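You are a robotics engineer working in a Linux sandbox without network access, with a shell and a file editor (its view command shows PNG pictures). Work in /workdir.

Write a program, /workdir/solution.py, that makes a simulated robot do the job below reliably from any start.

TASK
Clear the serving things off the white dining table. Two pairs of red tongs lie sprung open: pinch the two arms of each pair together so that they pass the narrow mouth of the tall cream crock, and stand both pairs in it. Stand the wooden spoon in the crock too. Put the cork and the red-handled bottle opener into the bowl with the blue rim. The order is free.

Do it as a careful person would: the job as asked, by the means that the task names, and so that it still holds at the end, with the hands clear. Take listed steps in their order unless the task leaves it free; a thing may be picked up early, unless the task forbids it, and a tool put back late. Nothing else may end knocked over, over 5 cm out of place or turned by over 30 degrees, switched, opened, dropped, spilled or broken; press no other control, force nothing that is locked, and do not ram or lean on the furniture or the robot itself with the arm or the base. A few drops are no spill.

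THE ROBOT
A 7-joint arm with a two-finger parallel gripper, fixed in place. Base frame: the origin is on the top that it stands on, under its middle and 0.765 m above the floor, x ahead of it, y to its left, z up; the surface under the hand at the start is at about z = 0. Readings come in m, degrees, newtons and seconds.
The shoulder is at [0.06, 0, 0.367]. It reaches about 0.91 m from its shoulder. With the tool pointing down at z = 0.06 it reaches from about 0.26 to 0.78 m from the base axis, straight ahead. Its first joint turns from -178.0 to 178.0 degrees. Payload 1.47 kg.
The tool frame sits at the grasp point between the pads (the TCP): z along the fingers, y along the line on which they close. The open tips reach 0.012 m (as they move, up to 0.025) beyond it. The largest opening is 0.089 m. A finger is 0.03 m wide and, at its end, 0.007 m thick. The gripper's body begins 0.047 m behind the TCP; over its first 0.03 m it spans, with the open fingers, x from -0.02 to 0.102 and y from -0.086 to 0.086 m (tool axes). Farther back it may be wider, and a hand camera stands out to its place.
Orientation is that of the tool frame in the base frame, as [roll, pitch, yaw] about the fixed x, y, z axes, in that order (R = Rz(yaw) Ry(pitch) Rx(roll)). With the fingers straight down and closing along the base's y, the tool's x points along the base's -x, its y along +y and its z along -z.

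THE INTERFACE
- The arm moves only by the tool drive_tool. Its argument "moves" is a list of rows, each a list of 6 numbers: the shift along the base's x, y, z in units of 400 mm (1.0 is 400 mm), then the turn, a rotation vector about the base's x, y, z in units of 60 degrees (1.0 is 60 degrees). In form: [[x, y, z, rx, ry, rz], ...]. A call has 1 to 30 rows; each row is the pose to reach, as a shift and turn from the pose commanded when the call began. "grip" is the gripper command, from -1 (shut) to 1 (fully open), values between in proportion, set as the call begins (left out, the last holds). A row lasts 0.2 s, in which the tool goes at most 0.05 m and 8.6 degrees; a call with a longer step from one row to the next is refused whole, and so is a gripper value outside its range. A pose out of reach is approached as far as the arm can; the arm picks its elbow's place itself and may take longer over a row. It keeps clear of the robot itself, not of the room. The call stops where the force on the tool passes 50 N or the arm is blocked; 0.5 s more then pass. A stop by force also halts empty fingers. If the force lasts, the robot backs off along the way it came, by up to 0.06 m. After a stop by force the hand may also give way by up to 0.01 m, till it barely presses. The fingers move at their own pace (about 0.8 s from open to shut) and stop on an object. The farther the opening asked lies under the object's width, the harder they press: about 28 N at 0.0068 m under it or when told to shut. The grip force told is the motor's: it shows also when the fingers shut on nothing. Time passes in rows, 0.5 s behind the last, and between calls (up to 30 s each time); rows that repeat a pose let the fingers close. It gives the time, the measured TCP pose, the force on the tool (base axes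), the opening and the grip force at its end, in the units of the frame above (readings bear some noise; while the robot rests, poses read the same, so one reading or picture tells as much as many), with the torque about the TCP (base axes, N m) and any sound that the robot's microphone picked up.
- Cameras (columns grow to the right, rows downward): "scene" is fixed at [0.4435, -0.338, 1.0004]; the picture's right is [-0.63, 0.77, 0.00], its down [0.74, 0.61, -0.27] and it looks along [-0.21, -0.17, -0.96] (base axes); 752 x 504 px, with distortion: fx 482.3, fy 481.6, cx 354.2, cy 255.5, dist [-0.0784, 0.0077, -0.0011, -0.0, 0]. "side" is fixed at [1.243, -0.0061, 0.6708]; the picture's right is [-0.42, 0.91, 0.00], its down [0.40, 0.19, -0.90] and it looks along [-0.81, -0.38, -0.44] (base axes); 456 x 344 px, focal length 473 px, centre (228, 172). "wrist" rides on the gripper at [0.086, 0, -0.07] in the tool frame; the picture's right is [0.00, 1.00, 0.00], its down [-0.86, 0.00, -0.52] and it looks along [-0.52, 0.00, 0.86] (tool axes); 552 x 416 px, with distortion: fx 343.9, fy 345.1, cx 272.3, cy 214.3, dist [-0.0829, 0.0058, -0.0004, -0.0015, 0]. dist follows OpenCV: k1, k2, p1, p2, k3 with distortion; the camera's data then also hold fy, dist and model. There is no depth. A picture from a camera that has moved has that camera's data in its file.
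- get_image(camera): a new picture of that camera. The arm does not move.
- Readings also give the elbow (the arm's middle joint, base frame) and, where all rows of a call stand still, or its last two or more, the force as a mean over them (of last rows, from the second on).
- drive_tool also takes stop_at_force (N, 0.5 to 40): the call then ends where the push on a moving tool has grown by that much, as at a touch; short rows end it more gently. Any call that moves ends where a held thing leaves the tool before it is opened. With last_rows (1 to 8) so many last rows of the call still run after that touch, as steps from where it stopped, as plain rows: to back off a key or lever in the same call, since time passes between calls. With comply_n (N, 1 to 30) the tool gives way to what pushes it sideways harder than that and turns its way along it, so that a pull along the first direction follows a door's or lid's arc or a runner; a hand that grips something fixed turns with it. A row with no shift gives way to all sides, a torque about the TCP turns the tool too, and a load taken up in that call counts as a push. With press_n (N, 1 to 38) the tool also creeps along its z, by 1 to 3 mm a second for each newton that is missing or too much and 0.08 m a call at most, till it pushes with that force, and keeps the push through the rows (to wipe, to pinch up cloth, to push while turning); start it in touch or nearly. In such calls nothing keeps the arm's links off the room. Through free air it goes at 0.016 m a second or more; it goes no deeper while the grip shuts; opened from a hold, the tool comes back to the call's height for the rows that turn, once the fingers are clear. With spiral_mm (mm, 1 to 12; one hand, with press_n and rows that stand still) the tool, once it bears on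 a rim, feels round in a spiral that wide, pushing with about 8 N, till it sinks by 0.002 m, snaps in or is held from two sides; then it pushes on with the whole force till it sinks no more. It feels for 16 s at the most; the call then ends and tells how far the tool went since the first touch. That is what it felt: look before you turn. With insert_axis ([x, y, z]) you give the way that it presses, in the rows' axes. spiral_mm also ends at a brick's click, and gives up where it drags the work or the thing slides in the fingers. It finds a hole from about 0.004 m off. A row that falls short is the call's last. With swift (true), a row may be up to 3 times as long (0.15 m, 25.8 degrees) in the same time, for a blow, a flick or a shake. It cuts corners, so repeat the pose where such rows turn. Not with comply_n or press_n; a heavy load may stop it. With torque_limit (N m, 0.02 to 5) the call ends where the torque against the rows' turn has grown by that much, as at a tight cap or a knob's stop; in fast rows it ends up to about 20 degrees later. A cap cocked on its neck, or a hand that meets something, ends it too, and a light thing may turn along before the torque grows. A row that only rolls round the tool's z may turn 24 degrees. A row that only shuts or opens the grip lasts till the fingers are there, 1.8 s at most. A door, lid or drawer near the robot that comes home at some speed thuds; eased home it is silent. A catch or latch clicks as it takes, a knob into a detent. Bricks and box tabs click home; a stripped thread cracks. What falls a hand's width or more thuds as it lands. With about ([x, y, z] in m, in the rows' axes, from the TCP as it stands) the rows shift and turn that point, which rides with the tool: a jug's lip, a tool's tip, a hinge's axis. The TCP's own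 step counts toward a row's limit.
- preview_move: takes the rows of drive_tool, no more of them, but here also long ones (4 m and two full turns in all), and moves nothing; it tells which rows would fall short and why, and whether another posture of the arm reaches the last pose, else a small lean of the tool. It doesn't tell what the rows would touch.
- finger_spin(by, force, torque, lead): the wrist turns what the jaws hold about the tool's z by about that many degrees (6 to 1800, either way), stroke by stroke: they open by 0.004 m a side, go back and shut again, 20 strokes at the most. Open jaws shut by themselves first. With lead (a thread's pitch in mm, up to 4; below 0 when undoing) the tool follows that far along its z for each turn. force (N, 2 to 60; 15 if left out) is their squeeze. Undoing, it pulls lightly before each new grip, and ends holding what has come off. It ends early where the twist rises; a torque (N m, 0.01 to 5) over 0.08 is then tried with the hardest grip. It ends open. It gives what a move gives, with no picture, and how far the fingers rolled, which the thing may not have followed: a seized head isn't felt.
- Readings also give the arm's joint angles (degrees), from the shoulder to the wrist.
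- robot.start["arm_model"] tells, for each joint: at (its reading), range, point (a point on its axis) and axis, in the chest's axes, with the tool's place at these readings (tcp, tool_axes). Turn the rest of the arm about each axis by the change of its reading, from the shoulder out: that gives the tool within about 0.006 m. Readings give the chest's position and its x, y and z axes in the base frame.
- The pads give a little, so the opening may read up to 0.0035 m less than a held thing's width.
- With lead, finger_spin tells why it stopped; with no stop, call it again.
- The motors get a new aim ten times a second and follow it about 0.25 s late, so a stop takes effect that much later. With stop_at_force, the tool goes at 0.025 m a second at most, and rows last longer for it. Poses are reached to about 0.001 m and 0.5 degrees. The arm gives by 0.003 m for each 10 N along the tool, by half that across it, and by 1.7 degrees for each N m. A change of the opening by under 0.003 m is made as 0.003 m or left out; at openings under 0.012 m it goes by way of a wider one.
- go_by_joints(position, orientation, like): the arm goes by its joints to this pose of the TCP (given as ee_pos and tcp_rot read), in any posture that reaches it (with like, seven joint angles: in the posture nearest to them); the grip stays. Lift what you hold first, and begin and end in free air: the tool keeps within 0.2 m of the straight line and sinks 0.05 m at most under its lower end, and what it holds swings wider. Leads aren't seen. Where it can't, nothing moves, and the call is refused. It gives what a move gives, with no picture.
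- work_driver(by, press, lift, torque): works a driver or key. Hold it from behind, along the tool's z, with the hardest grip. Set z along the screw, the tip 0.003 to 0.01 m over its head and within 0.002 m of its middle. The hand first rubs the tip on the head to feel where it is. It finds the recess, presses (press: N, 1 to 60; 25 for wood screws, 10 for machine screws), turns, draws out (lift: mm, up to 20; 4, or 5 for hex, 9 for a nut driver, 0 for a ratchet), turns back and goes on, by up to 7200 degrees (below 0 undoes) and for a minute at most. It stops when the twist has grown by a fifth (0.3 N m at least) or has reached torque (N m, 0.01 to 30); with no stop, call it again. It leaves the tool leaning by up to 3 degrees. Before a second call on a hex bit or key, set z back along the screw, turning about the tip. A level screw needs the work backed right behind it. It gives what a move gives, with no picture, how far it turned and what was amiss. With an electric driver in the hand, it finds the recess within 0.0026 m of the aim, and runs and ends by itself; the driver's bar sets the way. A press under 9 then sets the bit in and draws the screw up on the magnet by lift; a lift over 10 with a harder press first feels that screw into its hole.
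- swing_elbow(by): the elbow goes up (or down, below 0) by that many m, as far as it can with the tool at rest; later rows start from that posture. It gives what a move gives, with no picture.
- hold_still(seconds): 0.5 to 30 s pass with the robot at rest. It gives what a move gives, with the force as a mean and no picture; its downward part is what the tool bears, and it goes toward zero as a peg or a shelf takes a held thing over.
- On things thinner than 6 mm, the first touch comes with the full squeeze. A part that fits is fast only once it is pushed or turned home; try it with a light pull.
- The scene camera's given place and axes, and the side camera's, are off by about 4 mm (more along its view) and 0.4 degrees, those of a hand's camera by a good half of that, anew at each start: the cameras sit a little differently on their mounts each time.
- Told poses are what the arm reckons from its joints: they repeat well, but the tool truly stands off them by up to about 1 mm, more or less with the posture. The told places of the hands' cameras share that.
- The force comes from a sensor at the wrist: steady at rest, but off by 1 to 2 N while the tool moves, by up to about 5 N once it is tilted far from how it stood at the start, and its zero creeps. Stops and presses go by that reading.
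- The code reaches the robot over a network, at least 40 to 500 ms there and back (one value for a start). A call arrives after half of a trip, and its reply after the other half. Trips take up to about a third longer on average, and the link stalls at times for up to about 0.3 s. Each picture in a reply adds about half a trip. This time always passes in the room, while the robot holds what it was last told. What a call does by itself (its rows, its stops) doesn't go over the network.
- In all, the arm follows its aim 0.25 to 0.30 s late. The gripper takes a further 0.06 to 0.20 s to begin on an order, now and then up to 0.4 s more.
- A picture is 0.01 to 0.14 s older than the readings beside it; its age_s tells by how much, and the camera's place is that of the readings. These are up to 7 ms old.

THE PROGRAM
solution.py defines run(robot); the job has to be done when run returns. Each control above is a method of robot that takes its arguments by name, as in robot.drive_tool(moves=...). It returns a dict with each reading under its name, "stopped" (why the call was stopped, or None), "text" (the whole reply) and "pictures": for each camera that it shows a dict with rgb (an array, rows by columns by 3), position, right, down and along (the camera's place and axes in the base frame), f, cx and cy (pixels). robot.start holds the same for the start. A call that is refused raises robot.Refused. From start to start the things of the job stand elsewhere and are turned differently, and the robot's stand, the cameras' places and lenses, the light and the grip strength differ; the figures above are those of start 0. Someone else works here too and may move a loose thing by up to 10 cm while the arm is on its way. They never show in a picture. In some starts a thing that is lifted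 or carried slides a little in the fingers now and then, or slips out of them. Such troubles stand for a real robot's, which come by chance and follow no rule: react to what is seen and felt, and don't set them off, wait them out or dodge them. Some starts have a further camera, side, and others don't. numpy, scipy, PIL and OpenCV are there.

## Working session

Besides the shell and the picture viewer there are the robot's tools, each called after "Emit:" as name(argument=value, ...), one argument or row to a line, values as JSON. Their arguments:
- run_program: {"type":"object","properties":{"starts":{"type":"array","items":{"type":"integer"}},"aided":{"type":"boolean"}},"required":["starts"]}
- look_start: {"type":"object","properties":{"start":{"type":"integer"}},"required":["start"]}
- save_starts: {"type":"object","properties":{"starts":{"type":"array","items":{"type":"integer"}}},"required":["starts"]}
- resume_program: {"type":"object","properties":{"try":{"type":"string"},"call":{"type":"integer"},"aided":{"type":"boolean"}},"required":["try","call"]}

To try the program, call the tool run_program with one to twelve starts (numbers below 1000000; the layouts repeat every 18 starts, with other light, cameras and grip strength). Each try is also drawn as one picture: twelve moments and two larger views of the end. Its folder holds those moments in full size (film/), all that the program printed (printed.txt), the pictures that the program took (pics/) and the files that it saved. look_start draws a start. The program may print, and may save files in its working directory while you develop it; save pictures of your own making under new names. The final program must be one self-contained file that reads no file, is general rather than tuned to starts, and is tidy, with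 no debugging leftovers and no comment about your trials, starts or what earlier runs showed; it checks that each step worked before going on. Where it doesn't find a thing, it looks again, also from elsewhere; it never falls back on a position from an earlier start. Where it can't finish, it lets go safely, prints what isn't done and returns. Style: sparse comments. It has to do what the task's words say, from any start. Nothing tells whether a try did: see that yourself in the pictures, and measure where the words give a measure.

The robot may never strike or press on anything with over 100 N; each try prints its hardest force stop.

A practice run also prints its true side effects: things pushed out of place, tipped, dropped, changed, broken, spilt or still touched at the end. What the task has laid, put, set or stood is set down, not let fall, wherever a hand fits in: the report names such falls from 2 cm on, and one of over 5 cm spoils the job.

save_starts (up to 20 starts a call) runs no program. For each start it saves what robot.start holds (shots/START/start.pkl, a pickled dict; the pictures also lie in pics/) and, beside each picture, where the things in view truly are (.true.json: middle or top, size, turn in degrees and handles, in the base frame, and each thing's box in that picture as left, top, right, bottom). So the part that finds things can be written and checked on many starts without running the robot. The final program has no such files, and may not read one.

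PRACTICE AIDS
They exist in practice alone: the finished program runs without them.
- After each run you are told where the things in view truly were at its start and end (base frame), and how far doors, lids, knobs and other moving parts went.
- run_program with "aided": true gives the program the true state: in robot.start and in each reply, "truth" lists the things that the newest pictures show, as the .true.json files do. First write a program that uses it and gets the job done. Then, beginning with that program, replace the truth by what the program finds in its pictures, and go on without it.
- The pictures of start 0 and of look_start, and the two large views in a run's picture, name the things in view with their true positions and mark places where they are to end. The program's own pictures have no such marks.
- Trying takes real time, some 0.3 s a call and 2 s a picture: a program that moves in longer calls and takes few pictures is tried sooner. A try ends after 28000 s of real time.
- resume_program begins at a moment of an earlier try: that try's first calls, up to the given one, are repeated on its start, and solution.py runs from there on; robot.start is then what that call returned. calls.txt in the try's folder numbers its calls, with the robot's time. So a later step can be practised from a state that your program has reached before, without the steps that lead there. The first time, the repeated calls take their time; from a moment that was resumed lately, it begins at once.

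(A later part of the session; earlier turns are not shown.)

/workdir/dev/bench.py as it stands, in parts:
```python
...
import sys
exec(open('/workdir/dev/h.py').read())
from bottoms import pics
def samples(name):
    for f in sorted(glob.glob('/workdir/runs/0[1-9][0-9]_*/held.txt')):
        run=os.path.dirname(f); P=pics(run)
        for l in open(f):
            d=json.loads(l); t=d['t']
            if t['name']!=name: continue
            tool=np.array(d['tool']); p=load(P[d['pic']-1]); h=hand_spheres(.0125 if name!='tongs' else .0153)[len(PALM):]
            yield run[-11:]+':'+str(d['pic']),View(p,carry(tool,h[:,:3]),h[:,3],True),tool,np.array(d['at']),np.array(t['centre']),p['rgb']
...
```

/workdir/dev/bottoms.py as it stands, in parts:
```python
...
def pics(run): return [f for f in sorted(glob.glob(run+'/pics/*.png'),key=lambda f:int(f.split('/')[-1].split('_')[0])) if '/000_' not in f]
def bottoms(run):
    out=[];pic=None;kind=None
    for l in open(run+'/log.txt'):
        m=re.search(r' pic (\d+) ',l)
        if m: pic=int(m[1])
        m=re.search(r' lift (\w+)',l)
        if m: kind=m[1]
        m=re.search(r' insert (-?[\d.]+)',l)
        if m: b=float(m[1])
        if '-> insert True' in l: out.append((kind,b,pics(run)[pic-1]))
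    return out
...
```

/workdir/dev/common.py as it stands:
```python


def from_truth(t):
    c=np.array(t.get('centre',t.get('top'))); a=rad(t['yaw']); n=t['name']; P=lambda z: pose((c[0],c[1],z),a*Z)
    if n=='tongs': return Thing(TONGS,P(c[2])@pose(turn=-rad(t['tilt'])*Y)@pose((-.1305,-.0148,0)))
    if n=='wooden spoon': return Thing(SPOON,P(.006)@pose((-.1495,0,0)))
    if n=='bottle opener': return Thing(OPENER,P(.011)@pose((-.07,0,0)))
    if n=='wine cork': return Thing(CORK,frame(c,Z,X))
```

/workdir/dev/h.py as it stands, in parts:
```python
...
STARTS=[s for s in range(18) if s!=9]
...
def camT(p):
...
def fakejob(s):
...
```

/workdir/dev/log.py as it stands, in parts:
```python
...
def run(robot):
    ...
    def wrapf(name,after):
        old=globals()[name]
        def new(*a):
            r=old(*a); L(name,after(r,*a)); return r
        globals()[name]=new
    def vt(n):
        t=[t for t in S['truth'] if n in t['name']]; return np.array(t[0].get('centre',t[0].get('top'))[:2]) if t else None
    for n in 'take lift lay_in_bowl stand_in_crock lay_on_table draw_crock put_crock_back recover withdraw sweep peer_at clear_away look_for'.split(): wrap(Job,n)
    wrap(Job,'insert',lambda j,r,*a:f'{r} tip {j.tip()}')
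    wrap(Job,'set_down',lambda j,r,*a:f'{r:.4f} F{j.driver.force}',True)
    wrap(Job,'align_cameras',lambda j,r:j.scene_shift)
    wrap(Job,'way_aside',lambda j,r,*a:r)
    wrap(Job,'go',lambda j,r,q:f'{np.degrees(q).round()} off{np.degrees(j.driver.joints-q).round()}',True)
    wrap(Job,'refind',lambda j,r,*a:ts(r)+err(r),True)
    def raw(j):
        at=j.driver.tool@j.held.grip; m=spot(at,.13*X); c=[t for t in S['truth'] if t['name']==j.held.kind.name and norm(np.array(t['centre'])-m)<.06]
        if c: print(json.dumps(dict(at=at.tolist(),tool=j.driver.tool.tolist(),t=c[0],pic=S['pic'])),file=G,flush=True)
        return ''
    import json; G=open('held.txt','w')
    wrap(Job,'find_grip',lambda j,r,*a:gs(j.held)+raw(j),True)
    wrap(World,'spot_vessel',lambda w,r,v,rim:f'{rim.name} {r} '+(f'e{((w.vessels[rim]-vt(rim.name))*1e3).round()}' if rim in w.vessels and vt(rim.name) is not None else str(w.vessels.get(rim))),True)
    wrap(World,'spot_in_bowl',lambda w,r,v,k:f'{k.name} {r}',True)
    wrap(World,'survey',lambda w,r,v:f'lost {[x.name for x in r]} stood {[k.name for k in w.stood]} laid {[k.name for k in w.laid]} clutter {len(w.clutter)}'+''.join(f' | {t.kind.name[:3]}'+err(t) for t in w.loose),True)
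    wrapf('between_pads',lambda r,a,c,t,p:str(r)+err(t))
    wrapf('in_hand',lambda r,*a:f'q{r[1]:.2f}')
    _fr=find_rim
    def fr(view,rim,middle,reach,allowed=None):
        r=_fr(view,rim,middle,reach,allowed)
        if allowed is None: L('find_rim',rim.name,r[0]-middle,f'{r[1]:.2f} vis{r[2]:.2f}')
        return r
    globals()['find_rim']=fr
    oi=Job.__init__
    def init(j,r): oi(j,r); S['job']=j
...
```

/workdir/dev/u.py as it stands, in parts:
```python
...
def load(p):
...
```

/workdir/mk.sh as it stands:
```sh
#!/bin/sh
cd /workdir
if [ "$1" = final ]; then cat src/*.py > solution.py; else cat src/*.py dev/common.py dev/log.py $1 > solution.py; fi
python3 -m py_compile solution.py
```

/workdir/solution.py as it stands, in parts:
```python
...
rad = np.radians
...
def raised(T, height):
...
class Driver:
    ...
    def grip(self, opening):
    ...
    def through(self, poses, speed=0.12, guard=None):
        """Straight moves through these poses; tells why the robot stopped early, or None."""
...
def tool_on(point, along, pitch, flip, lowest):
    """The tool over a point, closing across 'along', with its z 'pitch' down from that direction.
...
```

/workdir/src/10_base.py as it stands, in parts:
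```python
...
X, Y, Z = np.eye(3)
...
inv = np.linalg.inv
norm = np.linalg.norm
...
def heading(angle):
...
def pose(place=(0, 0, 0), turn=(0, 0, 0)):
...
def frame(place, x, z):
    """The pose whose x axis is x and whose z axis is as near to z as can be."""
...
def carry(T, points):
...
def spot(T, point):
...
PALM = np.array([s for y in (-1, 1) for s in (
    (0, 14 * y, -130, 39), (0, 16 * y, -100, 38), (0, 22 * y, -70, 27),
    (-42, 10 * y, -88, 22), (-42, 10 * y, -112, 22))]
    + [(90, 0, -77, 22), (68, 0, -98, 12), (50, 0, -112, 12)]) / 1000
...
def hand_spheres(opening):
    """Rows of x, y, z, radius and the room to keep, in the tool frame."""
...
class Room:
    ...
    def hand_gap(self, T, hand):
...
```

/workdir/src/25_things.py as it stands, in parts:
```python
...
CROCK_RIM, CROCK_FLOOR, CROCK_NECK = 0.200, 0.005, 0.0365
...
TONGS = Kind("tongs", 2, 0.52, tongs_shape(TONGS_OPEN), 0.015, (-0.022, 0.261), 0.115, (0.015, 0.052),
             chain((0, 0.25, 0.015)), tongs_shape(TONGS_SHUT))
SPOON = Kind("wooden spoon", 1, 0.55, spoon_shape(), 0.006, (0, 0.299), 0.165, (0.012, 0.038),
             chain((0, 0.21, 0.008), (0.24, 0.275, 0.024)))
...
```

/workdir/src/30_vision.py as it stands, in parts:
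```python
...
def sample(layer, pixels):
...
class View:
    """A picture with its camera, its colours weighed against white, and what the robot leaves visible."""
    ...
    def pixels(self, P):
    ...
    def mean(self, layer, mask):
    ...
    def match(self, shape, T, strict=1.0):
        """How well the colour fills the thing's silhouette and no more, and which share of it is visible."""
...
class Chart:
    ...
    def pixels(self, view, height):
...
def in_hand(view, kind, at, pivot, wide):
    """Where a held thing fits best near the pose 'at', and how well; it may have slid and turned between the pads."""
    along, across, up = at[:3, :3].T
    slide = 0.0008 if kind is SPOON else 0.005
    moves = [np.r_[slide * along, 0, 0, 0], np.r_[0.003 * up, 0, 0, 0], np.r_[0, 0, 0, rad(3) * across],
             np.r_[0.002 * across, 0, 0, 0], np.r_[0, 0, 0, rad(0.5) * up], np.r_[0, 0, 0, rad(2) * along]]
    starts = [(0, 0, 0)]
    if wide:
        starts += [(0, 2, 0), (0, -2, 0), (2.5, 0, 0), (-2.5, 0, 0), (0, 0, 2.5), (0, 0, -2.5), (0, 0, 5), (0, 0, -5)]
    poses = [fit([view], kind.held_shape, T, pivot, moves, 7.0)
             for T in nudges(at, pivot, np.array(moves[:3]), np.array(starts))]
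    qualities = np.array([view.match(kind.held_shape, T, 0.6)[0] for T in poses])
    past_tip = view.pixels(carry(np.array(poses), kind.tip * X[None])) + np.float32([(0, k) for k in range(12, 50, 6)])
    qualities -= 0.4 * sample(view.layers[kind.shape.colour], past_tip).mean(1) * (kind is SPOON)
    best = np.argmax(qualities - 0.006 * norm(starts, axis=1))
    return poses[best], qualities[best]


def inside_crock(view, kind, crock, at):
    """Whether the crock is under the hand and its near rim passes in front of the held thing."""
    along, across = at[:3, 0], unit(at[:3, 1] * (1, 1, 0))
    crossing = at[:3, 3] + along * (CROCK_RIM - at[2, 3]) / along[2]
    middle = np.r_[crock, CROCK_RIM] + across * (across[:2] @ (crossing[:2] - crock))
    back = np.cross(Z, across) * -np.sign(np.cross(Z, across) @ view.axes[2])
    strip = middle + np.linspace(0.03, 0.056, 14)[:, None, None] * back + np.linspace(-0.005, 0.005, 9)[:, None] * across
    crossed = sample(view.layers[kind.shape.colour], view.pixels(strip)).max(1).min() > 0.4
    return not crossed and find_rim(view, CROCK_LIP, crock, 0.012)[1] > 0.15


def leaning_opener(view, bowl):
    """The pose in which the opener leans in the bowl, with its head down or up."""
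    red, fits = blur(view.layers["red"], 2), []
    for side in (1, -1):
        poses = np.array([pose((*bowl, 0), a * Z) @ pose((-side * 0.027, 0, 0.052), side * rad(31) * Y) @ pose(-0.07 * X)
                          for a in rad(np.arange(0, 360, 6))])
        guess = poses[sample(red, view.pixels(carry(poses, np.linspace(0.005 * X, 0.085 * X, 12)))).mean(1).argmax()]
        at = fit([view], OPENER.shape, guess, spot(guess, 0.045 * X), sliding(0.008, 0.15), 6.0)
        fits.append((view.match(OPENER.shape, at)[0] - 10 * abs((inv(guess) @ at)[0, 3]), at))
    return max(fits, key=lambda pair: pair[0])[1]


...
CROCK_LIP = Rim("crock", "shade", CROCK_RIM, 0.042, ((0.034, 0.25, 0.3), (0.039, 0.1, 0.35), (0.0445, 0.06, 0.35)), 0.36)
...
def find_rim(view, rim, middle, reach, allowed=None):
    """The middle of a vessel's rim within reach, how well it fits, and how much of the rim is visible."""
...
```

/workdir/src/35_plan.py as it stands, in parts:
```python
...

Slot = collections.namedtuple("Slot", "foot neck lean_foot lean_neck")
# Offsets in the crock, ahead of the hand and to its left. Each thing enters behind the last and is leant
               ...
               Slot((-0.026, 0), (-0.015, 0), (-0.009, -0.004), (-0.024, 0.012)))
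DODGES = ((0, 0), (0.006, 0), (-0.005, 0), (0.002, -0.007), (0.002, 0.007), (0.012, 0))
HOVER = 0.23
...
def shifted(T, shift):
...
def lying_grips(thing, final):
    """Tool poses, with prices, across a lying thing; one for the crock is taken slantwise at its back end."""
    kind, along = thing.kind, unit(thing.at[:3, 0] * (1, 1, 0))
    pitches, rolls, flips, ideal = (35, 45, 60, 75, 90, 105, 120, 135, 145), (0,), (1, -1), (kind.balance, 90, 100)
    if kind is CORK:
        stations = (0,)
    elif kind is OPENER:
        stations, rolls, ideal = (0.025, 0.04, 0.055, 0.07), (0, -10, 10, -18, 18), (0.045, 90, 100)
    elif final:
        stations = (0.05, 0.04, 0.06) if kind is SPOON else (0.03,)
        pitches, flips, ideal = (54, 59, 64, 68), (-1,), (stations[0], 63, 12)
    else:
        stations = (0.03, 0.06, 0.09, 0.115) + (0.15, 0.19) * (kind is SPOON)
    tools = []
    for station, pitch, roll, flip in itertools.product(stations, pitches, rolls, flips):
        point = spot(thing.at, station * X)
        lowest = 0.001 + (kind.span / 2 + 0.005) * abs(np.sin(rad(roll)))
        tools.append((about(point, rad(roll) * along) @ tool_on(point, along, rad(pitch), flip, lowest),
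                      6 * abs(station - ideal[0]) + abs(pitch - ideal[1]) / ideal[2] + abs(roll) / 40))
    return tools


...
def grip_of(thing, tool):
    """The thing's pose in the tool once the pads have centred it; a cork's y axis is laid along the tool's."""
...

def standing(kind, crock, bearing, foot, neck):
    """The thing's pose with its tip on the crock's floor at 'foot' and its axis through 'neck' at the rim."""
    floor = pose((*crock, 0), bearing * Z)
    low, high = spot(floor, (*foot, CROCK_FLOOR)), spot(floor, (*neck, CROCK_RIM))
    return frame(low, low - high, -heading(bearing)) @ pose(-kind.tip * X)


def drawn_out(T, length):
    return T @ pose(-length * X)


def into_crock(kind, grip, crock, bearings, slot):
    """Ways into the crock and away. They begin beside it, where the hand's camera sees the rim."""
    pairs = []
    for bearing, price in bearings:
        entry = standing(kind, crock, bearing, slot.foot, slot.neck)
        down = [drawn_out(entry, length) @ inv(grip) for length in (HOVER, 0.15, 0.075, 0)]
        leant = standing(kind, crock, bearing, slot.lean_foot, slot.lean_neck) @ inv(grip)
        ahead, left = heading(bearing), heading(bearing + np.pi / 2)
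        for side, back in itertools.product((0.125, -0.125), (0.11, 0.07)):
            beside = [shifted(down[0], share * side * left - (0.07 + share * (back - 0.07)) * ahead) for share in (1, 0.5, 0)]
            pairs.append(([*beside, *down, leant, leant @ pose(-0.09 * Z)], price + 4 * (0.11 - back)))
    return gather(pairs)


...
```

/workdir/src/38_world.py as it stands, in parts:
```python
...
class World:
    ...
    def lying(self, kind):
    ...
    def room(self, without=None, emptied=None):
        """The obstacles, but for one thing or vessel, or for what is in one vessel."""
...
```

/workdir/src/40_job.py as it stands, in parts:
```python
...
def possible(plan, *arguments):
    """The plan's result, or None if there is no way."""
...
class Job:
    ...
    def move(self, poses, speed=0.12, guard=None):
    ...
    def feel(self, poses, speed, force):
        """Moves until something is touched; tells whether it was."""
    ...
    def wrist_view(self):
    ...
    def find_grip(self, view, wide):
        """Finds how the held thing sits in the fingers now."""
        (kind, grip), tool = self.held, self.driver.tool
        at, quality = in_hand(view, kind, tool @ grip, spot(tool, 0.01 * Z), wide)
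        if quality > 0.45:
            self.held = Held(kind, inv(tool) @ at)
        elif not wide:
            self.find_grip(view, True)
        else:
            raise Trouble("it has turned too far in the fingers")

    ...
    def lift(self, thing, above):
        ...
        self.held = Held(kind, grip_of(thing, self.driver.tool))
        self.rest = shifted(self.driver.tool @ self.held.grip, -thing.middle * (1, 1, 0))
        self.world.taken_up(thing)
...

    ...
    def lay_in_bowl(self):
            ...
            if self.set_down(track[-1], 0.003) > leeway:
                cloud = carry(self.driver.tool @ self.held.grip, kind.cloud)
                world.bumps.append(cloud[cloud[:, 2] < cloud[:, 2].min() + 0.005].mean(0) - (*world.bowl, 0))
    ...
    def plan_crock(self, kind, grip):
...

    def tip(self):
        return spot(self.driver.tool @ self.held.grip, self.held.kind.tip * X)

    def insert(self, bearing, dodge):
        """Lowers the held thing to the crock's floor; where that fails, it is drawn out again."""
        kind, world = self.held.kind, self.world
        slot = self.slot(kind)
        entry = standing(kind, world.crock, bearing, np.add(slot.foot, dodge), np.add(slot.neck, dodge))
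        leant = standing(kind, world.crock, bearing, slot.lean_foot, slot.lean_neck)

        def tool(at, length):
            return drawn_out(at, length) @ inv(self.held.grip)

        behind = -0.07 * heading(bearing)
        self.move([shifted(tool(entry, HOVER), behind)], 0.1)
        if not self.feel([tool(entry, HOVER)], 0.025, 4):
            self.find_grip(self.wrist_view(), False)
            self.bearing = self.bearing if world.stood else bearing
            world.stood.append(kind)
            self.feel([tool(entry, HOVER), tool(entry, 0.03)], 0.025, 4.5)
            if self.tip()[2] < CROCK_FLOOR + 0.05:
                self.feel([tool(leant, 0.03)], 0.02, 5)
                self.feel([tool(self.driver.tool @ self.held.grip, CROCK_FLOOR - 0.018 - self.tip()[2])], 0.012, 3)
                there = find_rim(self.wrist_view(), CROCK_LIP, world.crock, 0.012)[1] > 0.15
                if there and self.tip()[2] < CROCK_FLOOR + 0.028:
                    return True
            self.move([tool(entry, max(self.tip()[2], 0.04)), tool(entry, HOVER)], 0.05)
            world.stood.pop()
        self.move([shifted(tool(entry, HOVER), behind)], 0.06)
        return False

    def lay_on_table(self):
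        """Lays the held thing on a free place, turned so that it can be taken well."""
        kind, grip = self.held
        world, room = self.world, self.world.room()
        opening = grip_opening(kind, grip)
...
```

```bash
cd /workdir && cat > /tmp/sub.py <<'E'
def sub(p,a,b):
    p='/workdir/src/'+p; s=open(p).read(); assert s.count(a)==1,(p,a,s.count(a)); open(p,'w').write(s.replace(a,b))
def between(p,a,b,new):
    p='/workdir/src/'+p; s=open(p).read(); assert s.count(a)==1,(a,s.count(a)); i=s.index(a); j=s.index(b,i); open(p,'w').write(s[:i]+new+s[j:])
E
python3 - <<'E'
exec(open('/tmp/sub.py').read())
between('30_vision.py','    qualities = np.array([view.match(kind.held_shape, T, 0.6)','def leaning_opener','''    past_tip = view.pixels(carry(np.array(poses), kind.tip * X[None])) + np.float32([(0, k) for k in range(12, 50, 6)])
    unexplained = sample(view.layers[kind.shape.colour], past_tip).mean(1)
    qualities = [view.match(kind.held_shape, T, 0.6)[0] for T in poses]
    best = poses[np.argmax(qualities - 0.4 * unexplained - 0.006 * norm(starts, axis=1))]
    return best, view.match(kind.held_shape, best, 0.3)[0]


def inside_crock(view, kind, crock, at):
    """Whether the crock is under the hand, with its near rim in front of the held thing."""
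    x, _, z = spot(inv(at), (*crock, CROCK_RIM))
    strip = [[(x, y, z + out) for y in np.linspace(-0.005, 0.005, 9)] for out in np.linspace(0.03, 0.056, 14)]
    covered = sample(view.layers[kind.shape.colour], view.pixels(carry(at, np.array(strip)))).max(1).min()
    return covered < 0.4 and find_rim(view, CROCK_LIP, crock, 0.012)[1] > 0.15


''')
sub('40_job.py','if quality > 0.45:','if quality > 0.5:')
between('35_plan.py','Slot = collections','DODGES =','''Slot = collections.namedtuple("Slot", "entry leans")
# Lines in the crock, by their offsets at the floor and at the rim: ahead of the hand and to its left.
# Each thing enters behind the last and is leant forward to keep the mouth free; the second tongs lean
# back and aside, so that the two hinges pass each other.
SPOON_SLOT = Slot(((0.008, 0), (0.002, 0)), [((0.008, 0), (0.017, 0.021))])
TONGS_SLOTS = (Slot(((-0.026, -0.004), (-0.013, -0.003)), [((-0.02, -0.003), (0.018, -0.006))]),
               Slot(((-0.026, 0), (-0.015, 0)),
                    [((-0.013, -0.003), (-0.024, 0.012)), ((-0.025, 0), (-0.022, -0.014)), ((-0.022, 0), (-0.024, 0.01))]))
''')
between('35_plan.py','def standing','def drawn_out','''def standing(kind, crock, bearing, line):
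    """The thing's pose on this line in the crock, with its tip on the floor."""
    floor = pose((*crock, 0), bearing * Z)
    low, high = spot(floor, (*line[0], CROCK_FLOOR)), spot(floor, (*line[1], CROCK_RIM))
    return frame(low, low - high, -heading(bearing)) @ pose(-kind.tip * X)


''')
sub('35_plan.py','standing(kind, crock, bearing, slot.foot, slot.neck)','standing(kind, crock, bearing, slot.entry)')
sub('35_plan.py','standing(kind, crock, bearing, slot.lean_foot, slot.lean_neck)','standing(kind, crock, bearing, slot.leans[0])')
sub('35_plan.py','''        stations = (0.05, 0.04, 0.06) if kind is SPOON else (0.03,)
        pitches, flips, ideal = (54, 59, 64, 68), (-1,), (stations[0], 63, 12)
''','''        stations = (0.07, 0.06) if kind is SPOON else (0.03,)
        pitches, flips, ideal = (54, 59, 64, 68), (-1,), (stations[0], 68 if kind is SPOON else 63, 12)
''')
between('40_job.py','    def insert(self','    def lay_on_table','''    def insert(self, bearing, dodge):
        """Lowers the held thing to the crock's floor; where that fails, it is drawn out again."""
        kind, world = self.held.kind, self.world
        slot = self.slot(kind)
        entry = standing(kind, world.crock, bearing, np.add(slot.entry, dodge))

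        def tool(at, length):
            return drawn_out(at, length) @ inv(self.held.grip)

        def reaches_floor():
            self.feel([tool(entry, HOVER), tool(entry, 0.035)], 0.025, 4.5)
            for line in slot.leans if self.clearance() < 0.05 else ():
                self.feel([tool(standing(kind, world.crock, bearing, line), 0.035)], 0.02, 5)
                self.feel([tool(self.held_at(), -0.018 - self.clearance())], 0.012, 3)
                if self.clearance() < 0.011:
                    break
            return self.clearance() < 0.025 and inside_crock(self.wrist_view(), kind, world.crock, self.held_at())

        behind = -0.07 * heading(bearing)
        self.move([shifted(tool(entry, HOVER), behind)], 0.1)
        if not self.feel([tool(entry, HOVER)], 0.025, 4):
            self.find_grip(self.wrist_view(), False)
            self.bearing = self.bearing if world.stood else bearing
            world.stood.append(kind)
            if reaches_floor():
                return True
            self.move([tool(entry, max(self.clearance(), 0.04)), tool(entry, HOVER)], 0.05)
            world.stood.pop()
        self.move([shifted(tool(entry, HOVER), behind)], 0.06)
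        return False

''')
between('40_job.py','    def tip(self)','    def insert','''    def held_at(self):
        return self.driver.tool @ self.held.grip

    def clearance(self):
        """How high the held thing's tip is over the crock's floor."""
        return spot(self.held_at(), self.held.kind.tip * X)[2] - CROCK_FLOOR

''')
s=open('/workdir/src/40_job.py').read()
s=s.replace("shifted(self.driver.tool @ self.held.grip, -thing","shifted(self.held_at(), -thing").replace("carry(self.driver.tool @ self.held.grip, kind.cloud)","carry(self.held_at(), kind.cloud)")
open('/workdir/src/40_job.py','w').write(s)
s=open('/workdir/dev/log.py').read()
s=s.replace("f'{r} tip {j.tip()}'","f'{r} clr {j.clearance():.4f}'").replace("    wrapf('in_hand'","    wrapf('inside_crock',lambda r,*a:str(r))\n    wrapf('in_hand'")
open('/workdir/dev/log.py','w').write(s)
E
cat > /tmp/g.py <<'E'
import sys; sys.argv=['x']; sys.path.insert(0,'/workdir/dev')
exec(open('/workdir/dev/h.py').read())
from bottoms import *
res=[]
for run in sorted(glob.glob('/workdir/runs/01[3-7]_*')):
    if not os.path.exists(run+'/held.txt'): continue
    H=[json.loads(l) for l in open(run+'/held.txt')]; P=pics(run)
    crocks=re.findall(r'spot_vessel crock True \[ ?(\S+) +(\S+) *\]',open(run+'/log.txt').read())
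    if not crocks: continue
    for k,b,f in bottoms(run):
        n=P.index(f)+1; h=[h for h in H if h['pic']==n-1]
        if not h: continue
        h=h[-1]; grip=inv(h['tool'])@np.array(h['at']); mnt=inv(h['tool'])@camT(load(P[n-2])); p=load(f); tool=camT(p)@inv(mnt)
        u,_,vt=np.linalg.svd(tool[:3,:3]); tool[:3,:3]=u@vt; hs=hand_spheres(.014)[len(PALM):]
        v=View(p,carry(tool,hs[:,:3]),hs[:,3],True); kind=SPOON if k=='woode' else TONGS; crock=np.array(crocks[-1],float); at=tool@grip
        x,_,z=spot(inv(at),(*crock,CROCK_RIM)); strip=[[(x,y,z+o) for y in np.linspace(-.005,.005,9)] for o in np.linspace(.03,.056,14)]
        c=sample(v.layers[kind.shape.colour],v.pixels(carry(at,np.array(strip)))).max(1).min()
        res.append((run[-11:],k,round(float(c),2),round(float(find_rim(v,CROCK_LIP,crock,.012)[1]),2),inside_crock(v,kind,crock,at)))
print(len(res)); print([r for r in res if r[2]>.03 or r[3]<.3 or not r[4]])
E
python3 /tmp/g.py; python3 dev/bench.py s "(0,8)" & python3 dev/bench.py t "(0,)"; wait
```

```text
013_start11:36 logged 0 [[-5.51, 0.83]]
60 median [1.0968 1.3031] p95 [2.9488 3.0533] minq [0.6286 0.639 ]
017_start24:34 logged 2 [[6.18, 0.86]]
017_start24:35 logged 2 [[6.47, 0.88]]
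125 median [0.4897] p95 [4.0658] minq [0.8009]Traceback (most recent call last):
  File "/tmp/g.py", line 10, in <module>
    for k,b,f in bottoms(run):
                 ~~~~~~~^^^^^
  File "/workdir/dev/bottoms.py", line 11, in bottoms
    if m: b=float(m[1])
            ~~~~~^^^^^^
ValueError: could not convert string to float: '.'
```

```bash
cd /workdir && python3 - <<'E'
exec(open('/tmp/sub.py').read())
sub('30_vision.py',"    slide = 0.0008 if kind is SPOON else 0.005\n","    # The spoon is seen nearly end on: a slide hardly shows, and a shadow on its handle can pass for its tip.\n    slide, doubt = (0.0008, 0.4) if kind is SPOON else (0.005, 0)\n")
sub('30_vision.py',"qualities - 0.4 * unexplained","qualities - doubt * unexplained")
s=open('/workdir/dev/bottoms.py').read().replace(r"insert (-?[\d.]+)",r"insert (-?\d[\d.]+)").replace("out=[];","b=0;out=[];"); open('/workdir/dev/bottoms.py','w').write(s)
E
python3 /tmp/g.py
```

```text
54
[('/013_start8', 'woode', 0.0, 0.26, np.True_), ('014_start12', 'tongs', 0.0, 0.29, np.True_), ('/014_start7', 'tongs', 0.0, 0.28, np.True_), ('017_start27', 'tongs', 0.0, 0.25, np.True_), ('017_start33', 'tongs', 0.0, 0.22, np.True_), ('017_start47', 'woode', 0.96, 0.57, np.False_), ('/017_start7', 'tongs', 0.0, 0.28, np.True_)]
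```

```bash
cd /workdir && cat > /tmp/exp1.py <<'E'


def run(robot):
    d=Driver(robot,None)
    def true():
        r=robot.get_image(camera='wrist'); c=[t for t in r['truth'] if t['name']=='wooden spoon']
        if not c:
            r=robot.get_image(camera='scene'); c=[t for t in r['truth'] if t['name']=='wooden spoon']
        return c[0]
    d.through([raised(d.tool,0.03)],0.1)
    rng=np.random.default_rng(0)
    for station,pitch in [(.05,64),(.07,68),(.085,68),(.085,72),(.085,59)]:
      out=[]
      for low in (.001,.0015,.002,.0025,.003,.0035,.004):
        t=true(); a=heading(rad(t['yaw'])); c=np.array([*t['centre'][:2],.006])
        G=tool_on(c+(station-.1495)*a+rng.normal(0,.001)*np.cross(Z,a),a,rad(pitch),-1,low)
        d.through([raised(G,0.02)],0.1); d.through([G],0.025,5)
        d.grip(0); z=d.tool[2,3]-G[2,3]
        d.through([raised(G,0.05)],0.06); t=true()
        out.append(f"{(low+z)*1e3:.1f}:"+('OUT' if d.opening<.005 else f"{t['foot_top_z'][0]*1e3:.0f}"))
        if d.opening>0.005: d.through([raised(G,0.001)],0.06)
        d.grip(0.038); d.through([raised(G,0.03)],0.1)
      print(station,pitch,*out)
E
cat src/*.py /tmp/exp1.py > solution.py
```

```text
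(no output)
```

Emit:
resume_program(
  try="017_start40",
  call=78,
  aided=true,
)

```text
start 40: the program ran to its end; ended at 571 s after 314 calls; force stops 0; side effects: none; picture: runs/021_start40/film.png
truly, at the start (base frame, m): wine cork middle [0.424, -0.455, 0.022], turned -82.0 degrees; breakfast bowl middle [0.184, -0.778, 0.033], turned 135.0 degrees; bottle opener middle [0.028, -0.566, 0.012], turned 135.0 degrees; wooden spoon middle [0.184, -0.58, 0.008], turned -135.0 degrees; crock top [0.419, -0.61, 0.005], turned -6.0 degrees; tongs middle [0.41, -0.346, 0.013], turned -135.0 degrees; tongs middle [0.283, -0.304, 0.015], turned -135.0 degrees; tied bouquet middle [-0.007, -0.332, 0.214], turned 135.0 degrees; glass vase middle [-0.007, -0.332, 0.118], turned 135.0 degrees; utensil crock middle [0.419, -0.61, 0.101], turned -6.0 degrees
truly, at the end (base frame, m): wine cork middle [0.159, -0.772, 0.029], turned -156.0 degrees; breakfast bowl middle [0.182, -0.776, 0.033], turned 135.0 degrees; bottle opener middle [0.171, -0.798, 0.05], turned -124.0 degrees; wooden spoon middle [0.177, -0.562, 0.008], turned -133.0 degrees; crock top [0.419, -0.61, 0.005], turned -6.0 degrees; tongs middle [0.41, -0.346, 0.013], turned -135.0 degrees; tongs middle [0.283, -0.304, 0.015], turned -135.0 degrees; utensil crock middle [0.419, -0.61, 0.101], turned -6.0 degrees; glass vase middle [-0.007, -0.332, 0.118], turned 135.0 degrees; television remote middle [0.587, -0.488, 0.009], turned -160.0 degrees; remote channel button middle [0.594, -0.507, 0.022], slid to -0.0 (shut 0.0, open 0.002); remote power button middle [0.607, -0.544, 0.022], slid to -0.0 (shut 0.0, open 0.002); tied bouquet middle [-0.007, -0.332, 0.214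], turned 135.0 degrees
truly, parts that move: remote channel button slides from 0 (shut) to 2 (open) mm: -0 at the start, -0 to -0 on the way, -0 at the end; remote power button slides from 0 (shut) to 2 (open) mm: -0 at the start, -0 to -0 on the way, -0 at the end
0.05 64 1.3:47 2.0:27 2.3:8 2.8:34 3.3:-8 3.8:-8 3.4:OUT
0.07 68 0.9:40 1.4:33 2.4:31 2.1:32 2.7:28 3.1:15 3.5:16
0.085 68 1.2:44 1.2:48 2.1:46 2.2:47 3.0:OUT 3.3:31 4.1:29
0.085 72 0.6:43 1.8:45 1.5:35 2.7:43 2.8:45 3.3:38 3.9:36
0.085 59 1.4:42 1.8:38 2.0:39 2.2:42 2.7:40 3.6:18 4.0:26
```

```bash
cd /workdir && python3 - <<'E'
exec(open('/tmp/sub.py').read())
sub('35_plan.py','stations = (0.07, 0.06) if kind is SPOON','stations = (0.085, 0.075, 0.065) if kind is SPOON')
E
cat /tmp/f.py; cat > /tmp/g.py <<'E'
exec(open('/workdir/dev/h.py').read())
for s in STARTS:
    j=fakejob(s); w=j.world; w.loose=[t for t in w.loose if t.kind in(SPOON,TONGS)]; t=w.lying(SPOON)[0]
    r=possible(j.plan_grip,t,True)
    if r:
        g=grip_of(t,r[0][-1]); print(s,inv(g)[:3,3],np.degrees(np.arcsin(-r[0][-1][2,2])).round(),end=' ')
        tr,q=j.plan_crock(SPOON,g); print(w.room(emptied=CROCK_LIP).hand_gap(tr,hand_spheres(.036))[-3:])
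    else: print(s,None)
E
python3 /tmp/g.py
```

```text
exec(open('/workdir/dev/h.py').read())
for s in (list(map(int,sys.argv[1:])) or STARTS):
    j=fakejob(s); w=j.world; print(s,end=' '); home=w.crock
    for k in (OPENER,CORK,SPOON,TONGS,TONGS)[:int(os.environ.get('N',5))]:
      for _ in range(2):
        t0=time.time(); ok=False
        for final,t in itertools.product((True,False),[t for t in w.loose if t.kind is k]):
            try: tr,q=j.plan_grip(t,final)
            except NoWay: continue
            g=grip_of(t,tr[-1]); gi=inv(g); ok=True; w.loose.remove(t)
            print(f'| {k.name[:3]}{"" if final else " RESTAGE"} x{gi[0,3]*1e3:.0f} d{np.degrees(np.arcsin(-tr[-1][2,2])):.0f}{"^v"[int(tr[-1][2,0]<0)]} r{j.arm.stretch(tr).max():.2f} g{w.room().arm_gap(j.arm,j.planner.straight(w.room(),q,tr,gripping(.05))[1],hand_spheres(.05)[:10])*1e3:.0f}',end=' ')
            if final and k in(CORK,OPENER):
                tr,q=j.plan_bowl(k,g); at=tr[-1]@g; c=carry(at,k.cloud)-(*w.bowl,0); near=cKDTree(np.concatenate([[(9,9,9)],*w.laid.values()])).query(c)[0].min(); w.laid[k]=c
                print(f'b{np.degrees(np.arcsin(-tr[-1][2,2])):.0f}{"^v"[int(tr[-1][2,0]<0)]} s{np.degrees(np.arcsin(at[2,0])):.0f} z{spot(at,k.balance*X)[2]*1e3:.0f} low{c[:,2].min()*1e3:.0f} r{j.arm.stretch(tr).max():.2f}',f'near{near*1e3:.0f}' if near<1 else '',end=' ')
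            elif final:
                tr,q=j.plan_crock(k,g); b=np.arctan2(*(tr[3]-tr[2])[1::-1,3]); j.bearing=j.bearing if w.stood else b; w.stood.append(k); print(f'c{np.degrees(b-np.arctan2(w.crock[1],w.crock[0]-.06)):.0f}',end=' ')
            if time.time()-t0>3: print(f'{time.time()-t0:.0f}s',end=' ')
            break
        if ok: w.vessels[CROCK_LIP]=home; break
        try: sh=j.way_aside(t); w.vessels[CROCK_LIP]=w.crock+sh; print('| DRAW',sh.round(3),f'{time.time()-t0:.0f}s',end=' ')
        except NoWay: print('|',k.name,'NONE',end=' '); break
    print(flush=True)
0 [0.0744 0.     0.0238] 68.0 [0.0124 0.0047 0.05  ]
1 [0.0744 0.     0.0238] 68.0 [0.0124 0.0046 0.05  ]
2 None
3 [ 0.0744 -0.      0.0238] 68.0 [0.0125 0.0048 0.05  ]
4 [0.0744 0.     0.0238] 68.0 [0.0125 0.0049 0.05  ]
5 [0.0744 0.     0.0238] 68.0 [0.0124 0.0046 0.05  ]
6 [0.0744 0.     0.0238] 68.0 [0.0124 0.0046 0.05  ]
7 [0.0744 0.     0.0238] 68.0 [0.0126 0.0048 0.05  ]
8 [0.0744 0.     0.0238] 68.0 [0.0124 0.0048 0.05  ]
10 [0.0744 0.     0.0238] 68.0 [0.0125 0.005  0.05  ]
11 [0.0744 0.     0.0238] 68.0 [0.0125 0.0046 0.05  ]
12 [0.0744 0.     0.0238] 68.0 [0.0124 0.0046 0.05  ]
13 [0.0744 0.     0.0238] 68.0 [0.0125 0.0049 0.05  ]
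14 [0.0744 0.     0.0238] 68.0 [0.0125 0.0046 0.05  ]
15 [0.0744 0.     0.0238] 68.0 [0.0126 0.0047 0.05  ]
16 [0.0744 0.     0.0238] 68.0 [0.0125 0.0046 0.05  ]
17 [0.0744 0.     0.0238] 68.0 [0.0125 0.0047 0.05  ]
```

```bash
cd /workdir && python3 - <<'E'
exec(open('/tmp/sub.py').read())
sub('35_plan.py','stations = (0.085, 0.075, 0.065) if kind is SPOON','stations = (0.08, 0.07, 0.06) if kind is SPOON')
E
./mk.sh
```

```text
(no output)
```

Emit:
run_program(
  starts=[47,40,1,38,56,51,60,75,93,104],
  aided=true,
)

```text
start 47: the program ran to its end; ended at 313 s after 153 calls; force stops 0; side effects: none; picture: runs/022_start47/film.png
truly, at the start (base frame, m): wine cork middle [0.211, -0.446, 0.022], turned 55.0 degrees; breakfast bowl middle [0.184, -0.778, 0.033], turned 135.0 degrees; bottle opener middle [0.028, -0.566, 0.012], turned 135.0 degrees; wooden spoon middle [0.184, -0.58, 0.008], turned -135.0 degrees; crock top [0.479, -0.605, 0.005], turned -83.0 degrees; tongs middle [0.41, -0.346, 0.013], turned -135.0 degrees; tongs middle [0.283, -0.304, 0.015], turned -135.0 degrees; tied bouquet middle [-0.007, -0.332, 0.214], turned 135.0 degrees; glass vase middle [-0.007, -0.332, 0.118], turned 135.0 degrees; utensil crock middle [0.479, -0.605, 0.101], turned -83.0 degrees
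truly, at the end (base frame, m): wine cork middle [0.207, -0.785, 0.029], turned 115.0 degrees; breakfast bowl middle [0.186, -0.779, 0.033], turned 135.0 degrees; bottle opener middle [0.177, -0.803, 0.05], turned -102.0 degrees; wooden spoon middle [0.493, -0.623, 0.151], turned 173.0 degrees; tongs middle [0.472, -0.588, 0.142], turned -78.0 degrees; tongs middle [0.473, -0.613, 0.143], turned 139.0 degrees
truly, parts that move: remote channel button slides from 0 (shut) to 2 (open) mm: -0 at the start, -0 to -0 on the way, -0 at the end; remote power button slides from 0 (shut) to 2 (open) mm: -0 at the start, -0 to -0 on the way, -0 at the end
All done.

start 40: the program ran to its end; ended at 332 s after 156 calls; force stops 0; side effects: none; picture: runs/022_start40/film.png
truly, at the start (base frame, m): wine cork middle [0.424, -0.455, 0.022], turned -82.0 degrees; breakfast bowl middle [0.184, -0.778, 0.033], turned 135.0 degrees; bottle opener middle [0.028, -0.566, 0.012], turned 135.0 degrees; wooden spoon middle [0.184, -0.58, 0.008], turned -135.0 degrees; crock top [0.419, -0.61, 0.005], turned -6.0 degrees; tongs middle [0.41, -0.346, 0.013], turned -135.0 degrees; tongs middle [0.283, -0.304, 0.015], turned -135.0 degrees; tied bouquet middle [-0.007, -0.332, 0.214], turned 135.0 degrees; glass vase middle [-0.007, -0.332, 0.118], turned 135.0 degrees; utensil crock middle [0.419, -0.61, 0.101], turned -6.0 degrees
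truly, at the end (base frame, m): wine cork middle [0.156, -0.77, 0.029], turned -116.0 degrees; breakfast bowl middle [0.178, -0.775, 0.033], turned 136.0 degrees; bottle opener middle [0.165, -0.796, 0.05], turned -119.0 degrees; wooden spoon middle [0.434, -0.628, 0.153], turned 140.0 degrees; crock top [0.419, -0.609, 0.005], turned -6.0 degrees; tongs middle [0.407, -0.623, 0.14], turned 115.0 degrees; tongs middle [0.4, -0.598, 0.14], turned -5.0 degrees; tied bouquet middle [-0.007, -0.332, 0.214], turned 135.0 degrees; glass vase middle [-0.007, -0.332, 0.118], turned 135.0 degrees
truly, parts that move: remote channel button slides from 0 (shut) to 2 (open) mm: -0 at the start, -0 to -0 on the way, -0 at the end; remote power button slides from 0 (shut) to 2 (open) mm: -0 at the start, -0 to -0 on the way, -0 at the end
All done.

start 1: the program ran to its end; ended at 330 s after 163 calls; force stops 0; side effects: none; picture: runs/022_start1/film.png
truly, at the start (base frame, m): wine cork middle [0.394, -0.429, 0.022], turned 47.0 degrees; breakfast bowl middle [0.184, -0.778, 0.033], turned 135.0 degrees; bottle opener middle [0.028, -0.566, 0.012], turned 135.0 degrees; wooden spoon middle [0.184, -0.58, 0.008], turned -135.0 degrees; crock top [0.456, -0.622, 0.005], turned -77.0 degrees; tongs middle [0.41, -0.346, 0.013], turned -135.0 degrees; tongs middle [0.283, -0.304, 0.015], turned -135.0 degrees; tied bouquet middle [-0.007, -0.332, 0.214], turned 135.0 degrees; glass vase middle [-0.007, -0.332, 0.118], turned 135.0 degrees
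truly, at the end (base frame, m): wine cork middle [0.162, -0.763, 0.029], turned -9.0 degrees; breakfast bowl middle [0.181, -0.776, 0.033], turned 136.0 degrees; bottle opener middle [0.169, -0.797, 0.05], turned -117.0 degrees; wooden spoon middle [0.451, -0.646, 0.153], turned 58.0 degrees; tongs middle [0.443, -0.632, 0.141], turned 111.0 degrees; tongs middle [0.446, -0.604, 0.143], turned -111.0 degrees; tied bouquet middle [-0.007, -0.332, 0.214], turned 135.0 degrees
truly, parts that move: remote channel button slides from 0 (shut) to 2 (open) mm: -0 at the start, -0 to -0 on the way, -0 at the end; remote power button slides from 0 (shut) to 2 (open) mm: -0 at the start, -0 to -0 on the way, -0 at the end
All done.

start 38: the simulator could not run this start; take another

start 56: the program ran to its end; ended at 414 s after 196 calls; force stops 0; side effects: none; picture: runs/022_start56/film.png
truly, at the start (base frame, m): wine cork middle [0.462, -0.721, 0.022], turned 51.0 degrees; breakfast bowl middle [0.219, -0.813, 0.033], turned 135.0 degrees; bottle opener middle [0.064, -0.601, 0.012], turned 135.0 degrees; wooden spoon middle [0.219, -0.615, 0.008], turned -135.0 degrees; crock top [0.402, -0.581, 0.005], turned 55.0 degrees; tongs middle [0.446, -0.381, 0.013], turned -135.0 degrees; tongs middle [0.318, -0.339, 0.015], turned -135.0 degrees; tied bouquet middle [0.028, -0.368, 0.214], turned 135.0 degrees; utensil crock middle [0.402, -0.581, 0.101], turned 55.0 degrees; glass vase middle [0.028, -0.368, 0.118], turned 135.0 degrees
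truly, at the end (base frame, m): wine cork middle [0.211, -0.783, 0.034], turned -22.0 degrees; breakfast bowl middle [0.221, -0.806, 0.033], turned 139.0 degrees; bottle opener middle [0.239, -0.793, 0.052], turned -145.0 degrees; wooden spoon middle [0.432, -0.57, 0.153], turned 110.0 degrees; crock top [0.405, -0.58, 0.005], turned 55.0 degrees; tongs middle [0.393, -0.562, 0.142], turned -81.0 degrees; tongs middle [0.387, -0.596, 0.141], turned 92.0 degrees; tied bouquet middle [0.028, -0.368, 0.214], turned 135.0 degrees; glass vase middle [0.028, -0.368, 0.118], turned 135.0 degrees
truly, parts that move: remote channel button slides from 0 (shut) to 2 (open) mm: -0 at the start, -0 to -0 on the way, -0 at the end; remote power button slides from 0 (shut) to 2 (open) mm: -0 at the start, -0 to -0 on the way, -0 at the end
All done.

start 51: the program ran to its end; ended at 752 s after 617 calls; force stops 0; side effects: none; picture: runs/022_start51/film.png
truly, at the start (base frame, m): wine cork middle [0.489, -0.571, 0.022], turned -121.0 degrees; breakfast bowl middle [0.148, -0.742, 0.033], turned 135.0 degrees; bottle opener middle [-0.007, -0.53, 0.012], turned 135.0 degrees; wooden spoon middle [0.148, -0.544, 0.008], turned -135.0 degrees; crock top [0.339, -0.535, 0.005], turned 109.0 degrees; tongs middle [0.375, -0.311, 0.013], turned -135.0 degrees; tongs middle [0.198, -0.309, 0.015], turned 47.0 degrees; tied bouquet middle [-0.042, -0.297, 0.214], turned 135.0 degrees; glass vase middle [-0.042, -0.297, 0.118], turned 135.0 degrees; utensil crock middle [0.339, -0.535, 0.101], turned 109.0 degrees
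truly, at the end (base frame, m): wine cork middle [0.133, -0.727, 0.031], turned -146.0 degrees; breakfast bowl middle [0.148, -0.742, 0.033], turned 135.0 degrees; bottle opener middle [0.136, -0.765, 0.051], turned -123.0 degrees; wooden spoon middle [0.364, -0.538, 0.149], turned 113.0 degrees; crock top [0.342, -0.535, 0.005], turned 105.0 degrees; tongs middle [0.327, -0.548, 0.14], turned 77.0 degrees; tongs middle [0.42, -0.424, 0.135], turned -179.0 degrees; tied bouquet middle [-0.042, -0.297, 0.214], turned 135.0 degrees
truly, parts that move: remote channel button slides from 0 (shut) to 2 (open) mm: -0 at the start, -0 to -0 on the way, -0 at the end; remote power button slides from 0 (shut) to 2 (open) mm: -0 at the start, -0 to -0 on the way, -0 at the end
wooden spoon: the arm cannot get there
wooden spoon: the arm cannot get there
tongs: the arm does not keep to its way
tongs: the arm does not keep to its way
tongs: the arm does not keep to its way
looking round: the arm was stopped (stopped in row 1: the arm was blocked (arm near the robot's body); the commanded pose is now the measured one)
tongs: the arm does not keep to its way
tongs: the arm does not keep to its way
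tongs: the arm does not keep to its way
tongs: the arm does not keep to its way
tongs: the arm does not keep to its way
tongs: the arm does not keep to its way
Not done: tongs

start 60: the program ran to its end; ended at 431 s after 207 calls; force stops 0; side effects: none; picture: runs/022_start60/film.png
truly, at the start (base frame, m): wine cork middle [0.445, -0.711, 0.022], turned 71.0 degrees; breakfast bowl middle [0.184, -0.778, 0.033], turned 135.0 degrees; bottle opener middle [0.028, -0.566, 0.012], turned 135.0 degrees; wooden spoon middle [0.184, -0.58, 0.008], turned -135.0 degrees; crock top [0.354, -0.636, 0.005], turned 135.0 degrees; tongs middle [0.434, -0.514, 0.015], turned 135.0 degrees; tongs middle [0.283, -0.304, 0.015], turned -135.0 degrees; tied bouquet middle [-0.007, -0.332, 0.214], turned 135.0 degrees; utensil crock middle [0.354, -0.636, 0.101], turned 135.0 degrees; glass vase middle [-0.007, -0.332, 0.118], turned 135.0 degrees
truly, at the end (base frame, m): wine cork middle [0.172, -0.787, 0.018], turned 23.0 degrees; breakfast bowl middle [0.184, -0.778, 0.033], turned 135.0 degrees; bottle opener middle [0.179, -0.801, 0.05], turned -107.0 degrees; wooden spoon middle [0.354, -0.67, 0.152], turned 77.0 degrees; crock top [0.355, -0.646, 0.005], turned 134.0 degrees; tongs middle [0.345, -0.631, 0.141], turned -179.0 degrees; tongs middle [0.345, -0.656, 0.142], turned 110.0 degrees; tied bouquet middle [-0.007, -0.332, 0.214], turned 135.0 degrees; glass vase middle [-0.007, -0.332, 0.118], turned 135.0 degrees
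truly, parts that move: remote channel button slides from 0 (shut) to 2 (open) mm: -0 at the start, -0 to -0 on the way, -0 at the end; remote power button slides from 0 (shut) to 2 (open) mm: -0 at the start, -0 to -0 on the way, -0 at the end
All done.

start 75: the program ran to its end; ended at 398 s after 182 calls; force stops 0; side effects: none; picture: runs/022_start75/film.png
truly, at the start (base frame, m): wine cork middle [0.64, 0.013, 0.022], turned -147.0 degrees; breakfast bowl middle [0.68, -0.42, 0.033], turned 180.0 degrees; bottle opener middle [0.42, -0.38, 0.012], turned 180.0 degrees; wooden spoon middle [0.54, -0.28, 0.008], turned -90.0 degrees; tongs middle [0.535, 0.045, 0.013], turned -90.0 degrees; tongs middle [0.415, -0.015, 0.015], turned -90.0 degrees; tied bouquet middle [0.23, -0.24, 0.214], turned 180.0 degrees; utensil crock middle [0.706, -0.103, 0.101], turned -95.0 degrees; glass vase middle [0.23, -0.24, 0.118], turned 180.0 degrees; television remote middle [0.76, 0.07, 0.009], turned -115.0 degrees; remote channel button middle [0.778, 0.061, 0.022], slid to -0.0 (shut 0.0, open 0.002)
truly, at the end (base frame, m): wine cork middle [0.662, -0.426, 0.029], turned -177.0 degrees; breakfast bowl middle [0.68, -0.42, 0.033], turned 180.0 degrees; bottle opener middle [0.69, -0.444, 0.05], turned -75.0 degrees; wooden spoon middle [0.721, -0.111, 0.148], turned -159.0 degrees; tongs middle [0.689, -0.096, 0.142], turned -25.0 degrees; tongs middle [0.715, -0.115, 0.142], turned -169.0 degrees; tied bouquet middle [0.23, -0.24, 0.214], turned 180.0 degrees
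truly, parts that move: remote channel button slides from 0 (shut) to 2 (open) mm: -0 at the start, -0 to -0 on the way, -0 at the end; remote power button slides from 0 (shut) to 2 (open) mm: -0 at the start, -0 to -0 on the way, -0 at the end
wooden spoon: the arm cannot get there
All done.

start 93: the program ran to its end; ended at 344 s after 167 calls; force stops 0; side effects: none; picture: runs/022_start93/film.png
truly, at the start (base frame, m): wine cork middle [0.64, 0.013, 0.022], turned -147.0 degrees; breakfast bowl middle [0.68, -0.42, 0.033], turned 180.0 degrees; bottle opener middle [0.42, -0.38, 0.012], turned -180.0 degrees; wooden spoon middle [0.54, -0.28, 0.008], turned -90.0 degrees; crock top [0.706, -0.103, 0.005], turned -95.0 degrees; tongs middle [0.535, 0.045, 0.013], turned -90.0 degrees; tongs middle [0.415, -0.015, 0.015], turned -90.0 degrees; tied bouquet middle [0.23, -0.24, 0.214], turned 180.0 degrees
truly, at the end (base frame, m): wine cork middle [0.661, -0.404, 0.034], turned 176.0 degrees; breakfast bowl middle [0.68, -0.42, 0.033], turned -180.0 degrees; bottle opener middle [0.68, -0.445, 0.05], turned -92.0 degrees; wooden spoon middle [0.732, -0.111, 0.152], turned -120.0 degrees; crock top [0.706, -0.103, 0.005], turned -95.0 degrees; tongs middle [0.704, -0.123, 0.141], turned 169.0 degrees; tongs middle [0.689, -0.102, 0.143], turned -84.0 degrees
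truly, parts that move: remote channel button slides from 0 (shut) to 2 (open) mm: -0 at the start, -0 to -0 on the way, -0 at the end; remote power button slides from 0 (shut) to 2 (open) mm: -0 at the start, -0 to -0 on the way, -0 at the end
All done.

start 104: the program ran to its end; ended at 330 s after 158 calls; force stops 0; side effects: none; picture: runs/022_start104/film.png
truly, at the start (base frame, m): wine cork middle [0.31, -0.482, 0.022], turned -130.0 degrees; breakfast bowl middle [0.148, -0.742, 0.033], turned 135.0 degrees; bottle opener middle [-0.007, -0.53, 0.012], turned 135.0 degrees; wooden spoon middle [0.148, -0.544, 0.008], turned -135.0 degrees; crock top [0.435, -0.545, 0.005], turned 10.0 degrees; tongs middle [0.375, -0.311, 0.013], turned -135.0 degrees; tongs middle [0.247, -0.268, 0.015], turned -135.0 degrees; tied bouquet middle [-0.042, -0.297, 0.214], turned 135.0 degrees; glass vase middle [-0.042, -0.297, 0.118], turned 135.0 degrees; utensil crock middle [0.435, -0.545, 0.101], turned 10.0 degrees
truly, at the end (base frame, m): wine cork middle [0.138, -0.72, 0.033], turned -108.0 degrees; breakfast bowl middle [0.148, -0.742, 0.033], turned 134.0 degrees; bottle opener middle [0.13, -0.76, 0.05], turned -136.0 degrees; wooden spoon middle [0.453, -0.563, 0.153], turned 137.0 degrees; crock top [0.435, -0.545, 0.005], turned 10.0 degrees; tongs middle [0.426, -0.555, 0.14], turned 111.0 degrees; tongs middle [0.417, -0.529, 0.141], turned -11.0 degrees; tied bouquet middle [-0.042, -0.297, 0.214], turned 135.0 degrees; glass vase middle [-0.042, -0.297, 0.118], turned 135.0 degrees
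truly, parts that move: remote channel button slides from 0 (shut) to 2 (open) mm: -0 at the start, -0 to -0 on the way, -0 at the end; remote power button slides from 0 (shut) to 2 (open) mm: -0 at the start, -0 to -0 on the way, -0 at the end
All done.
```

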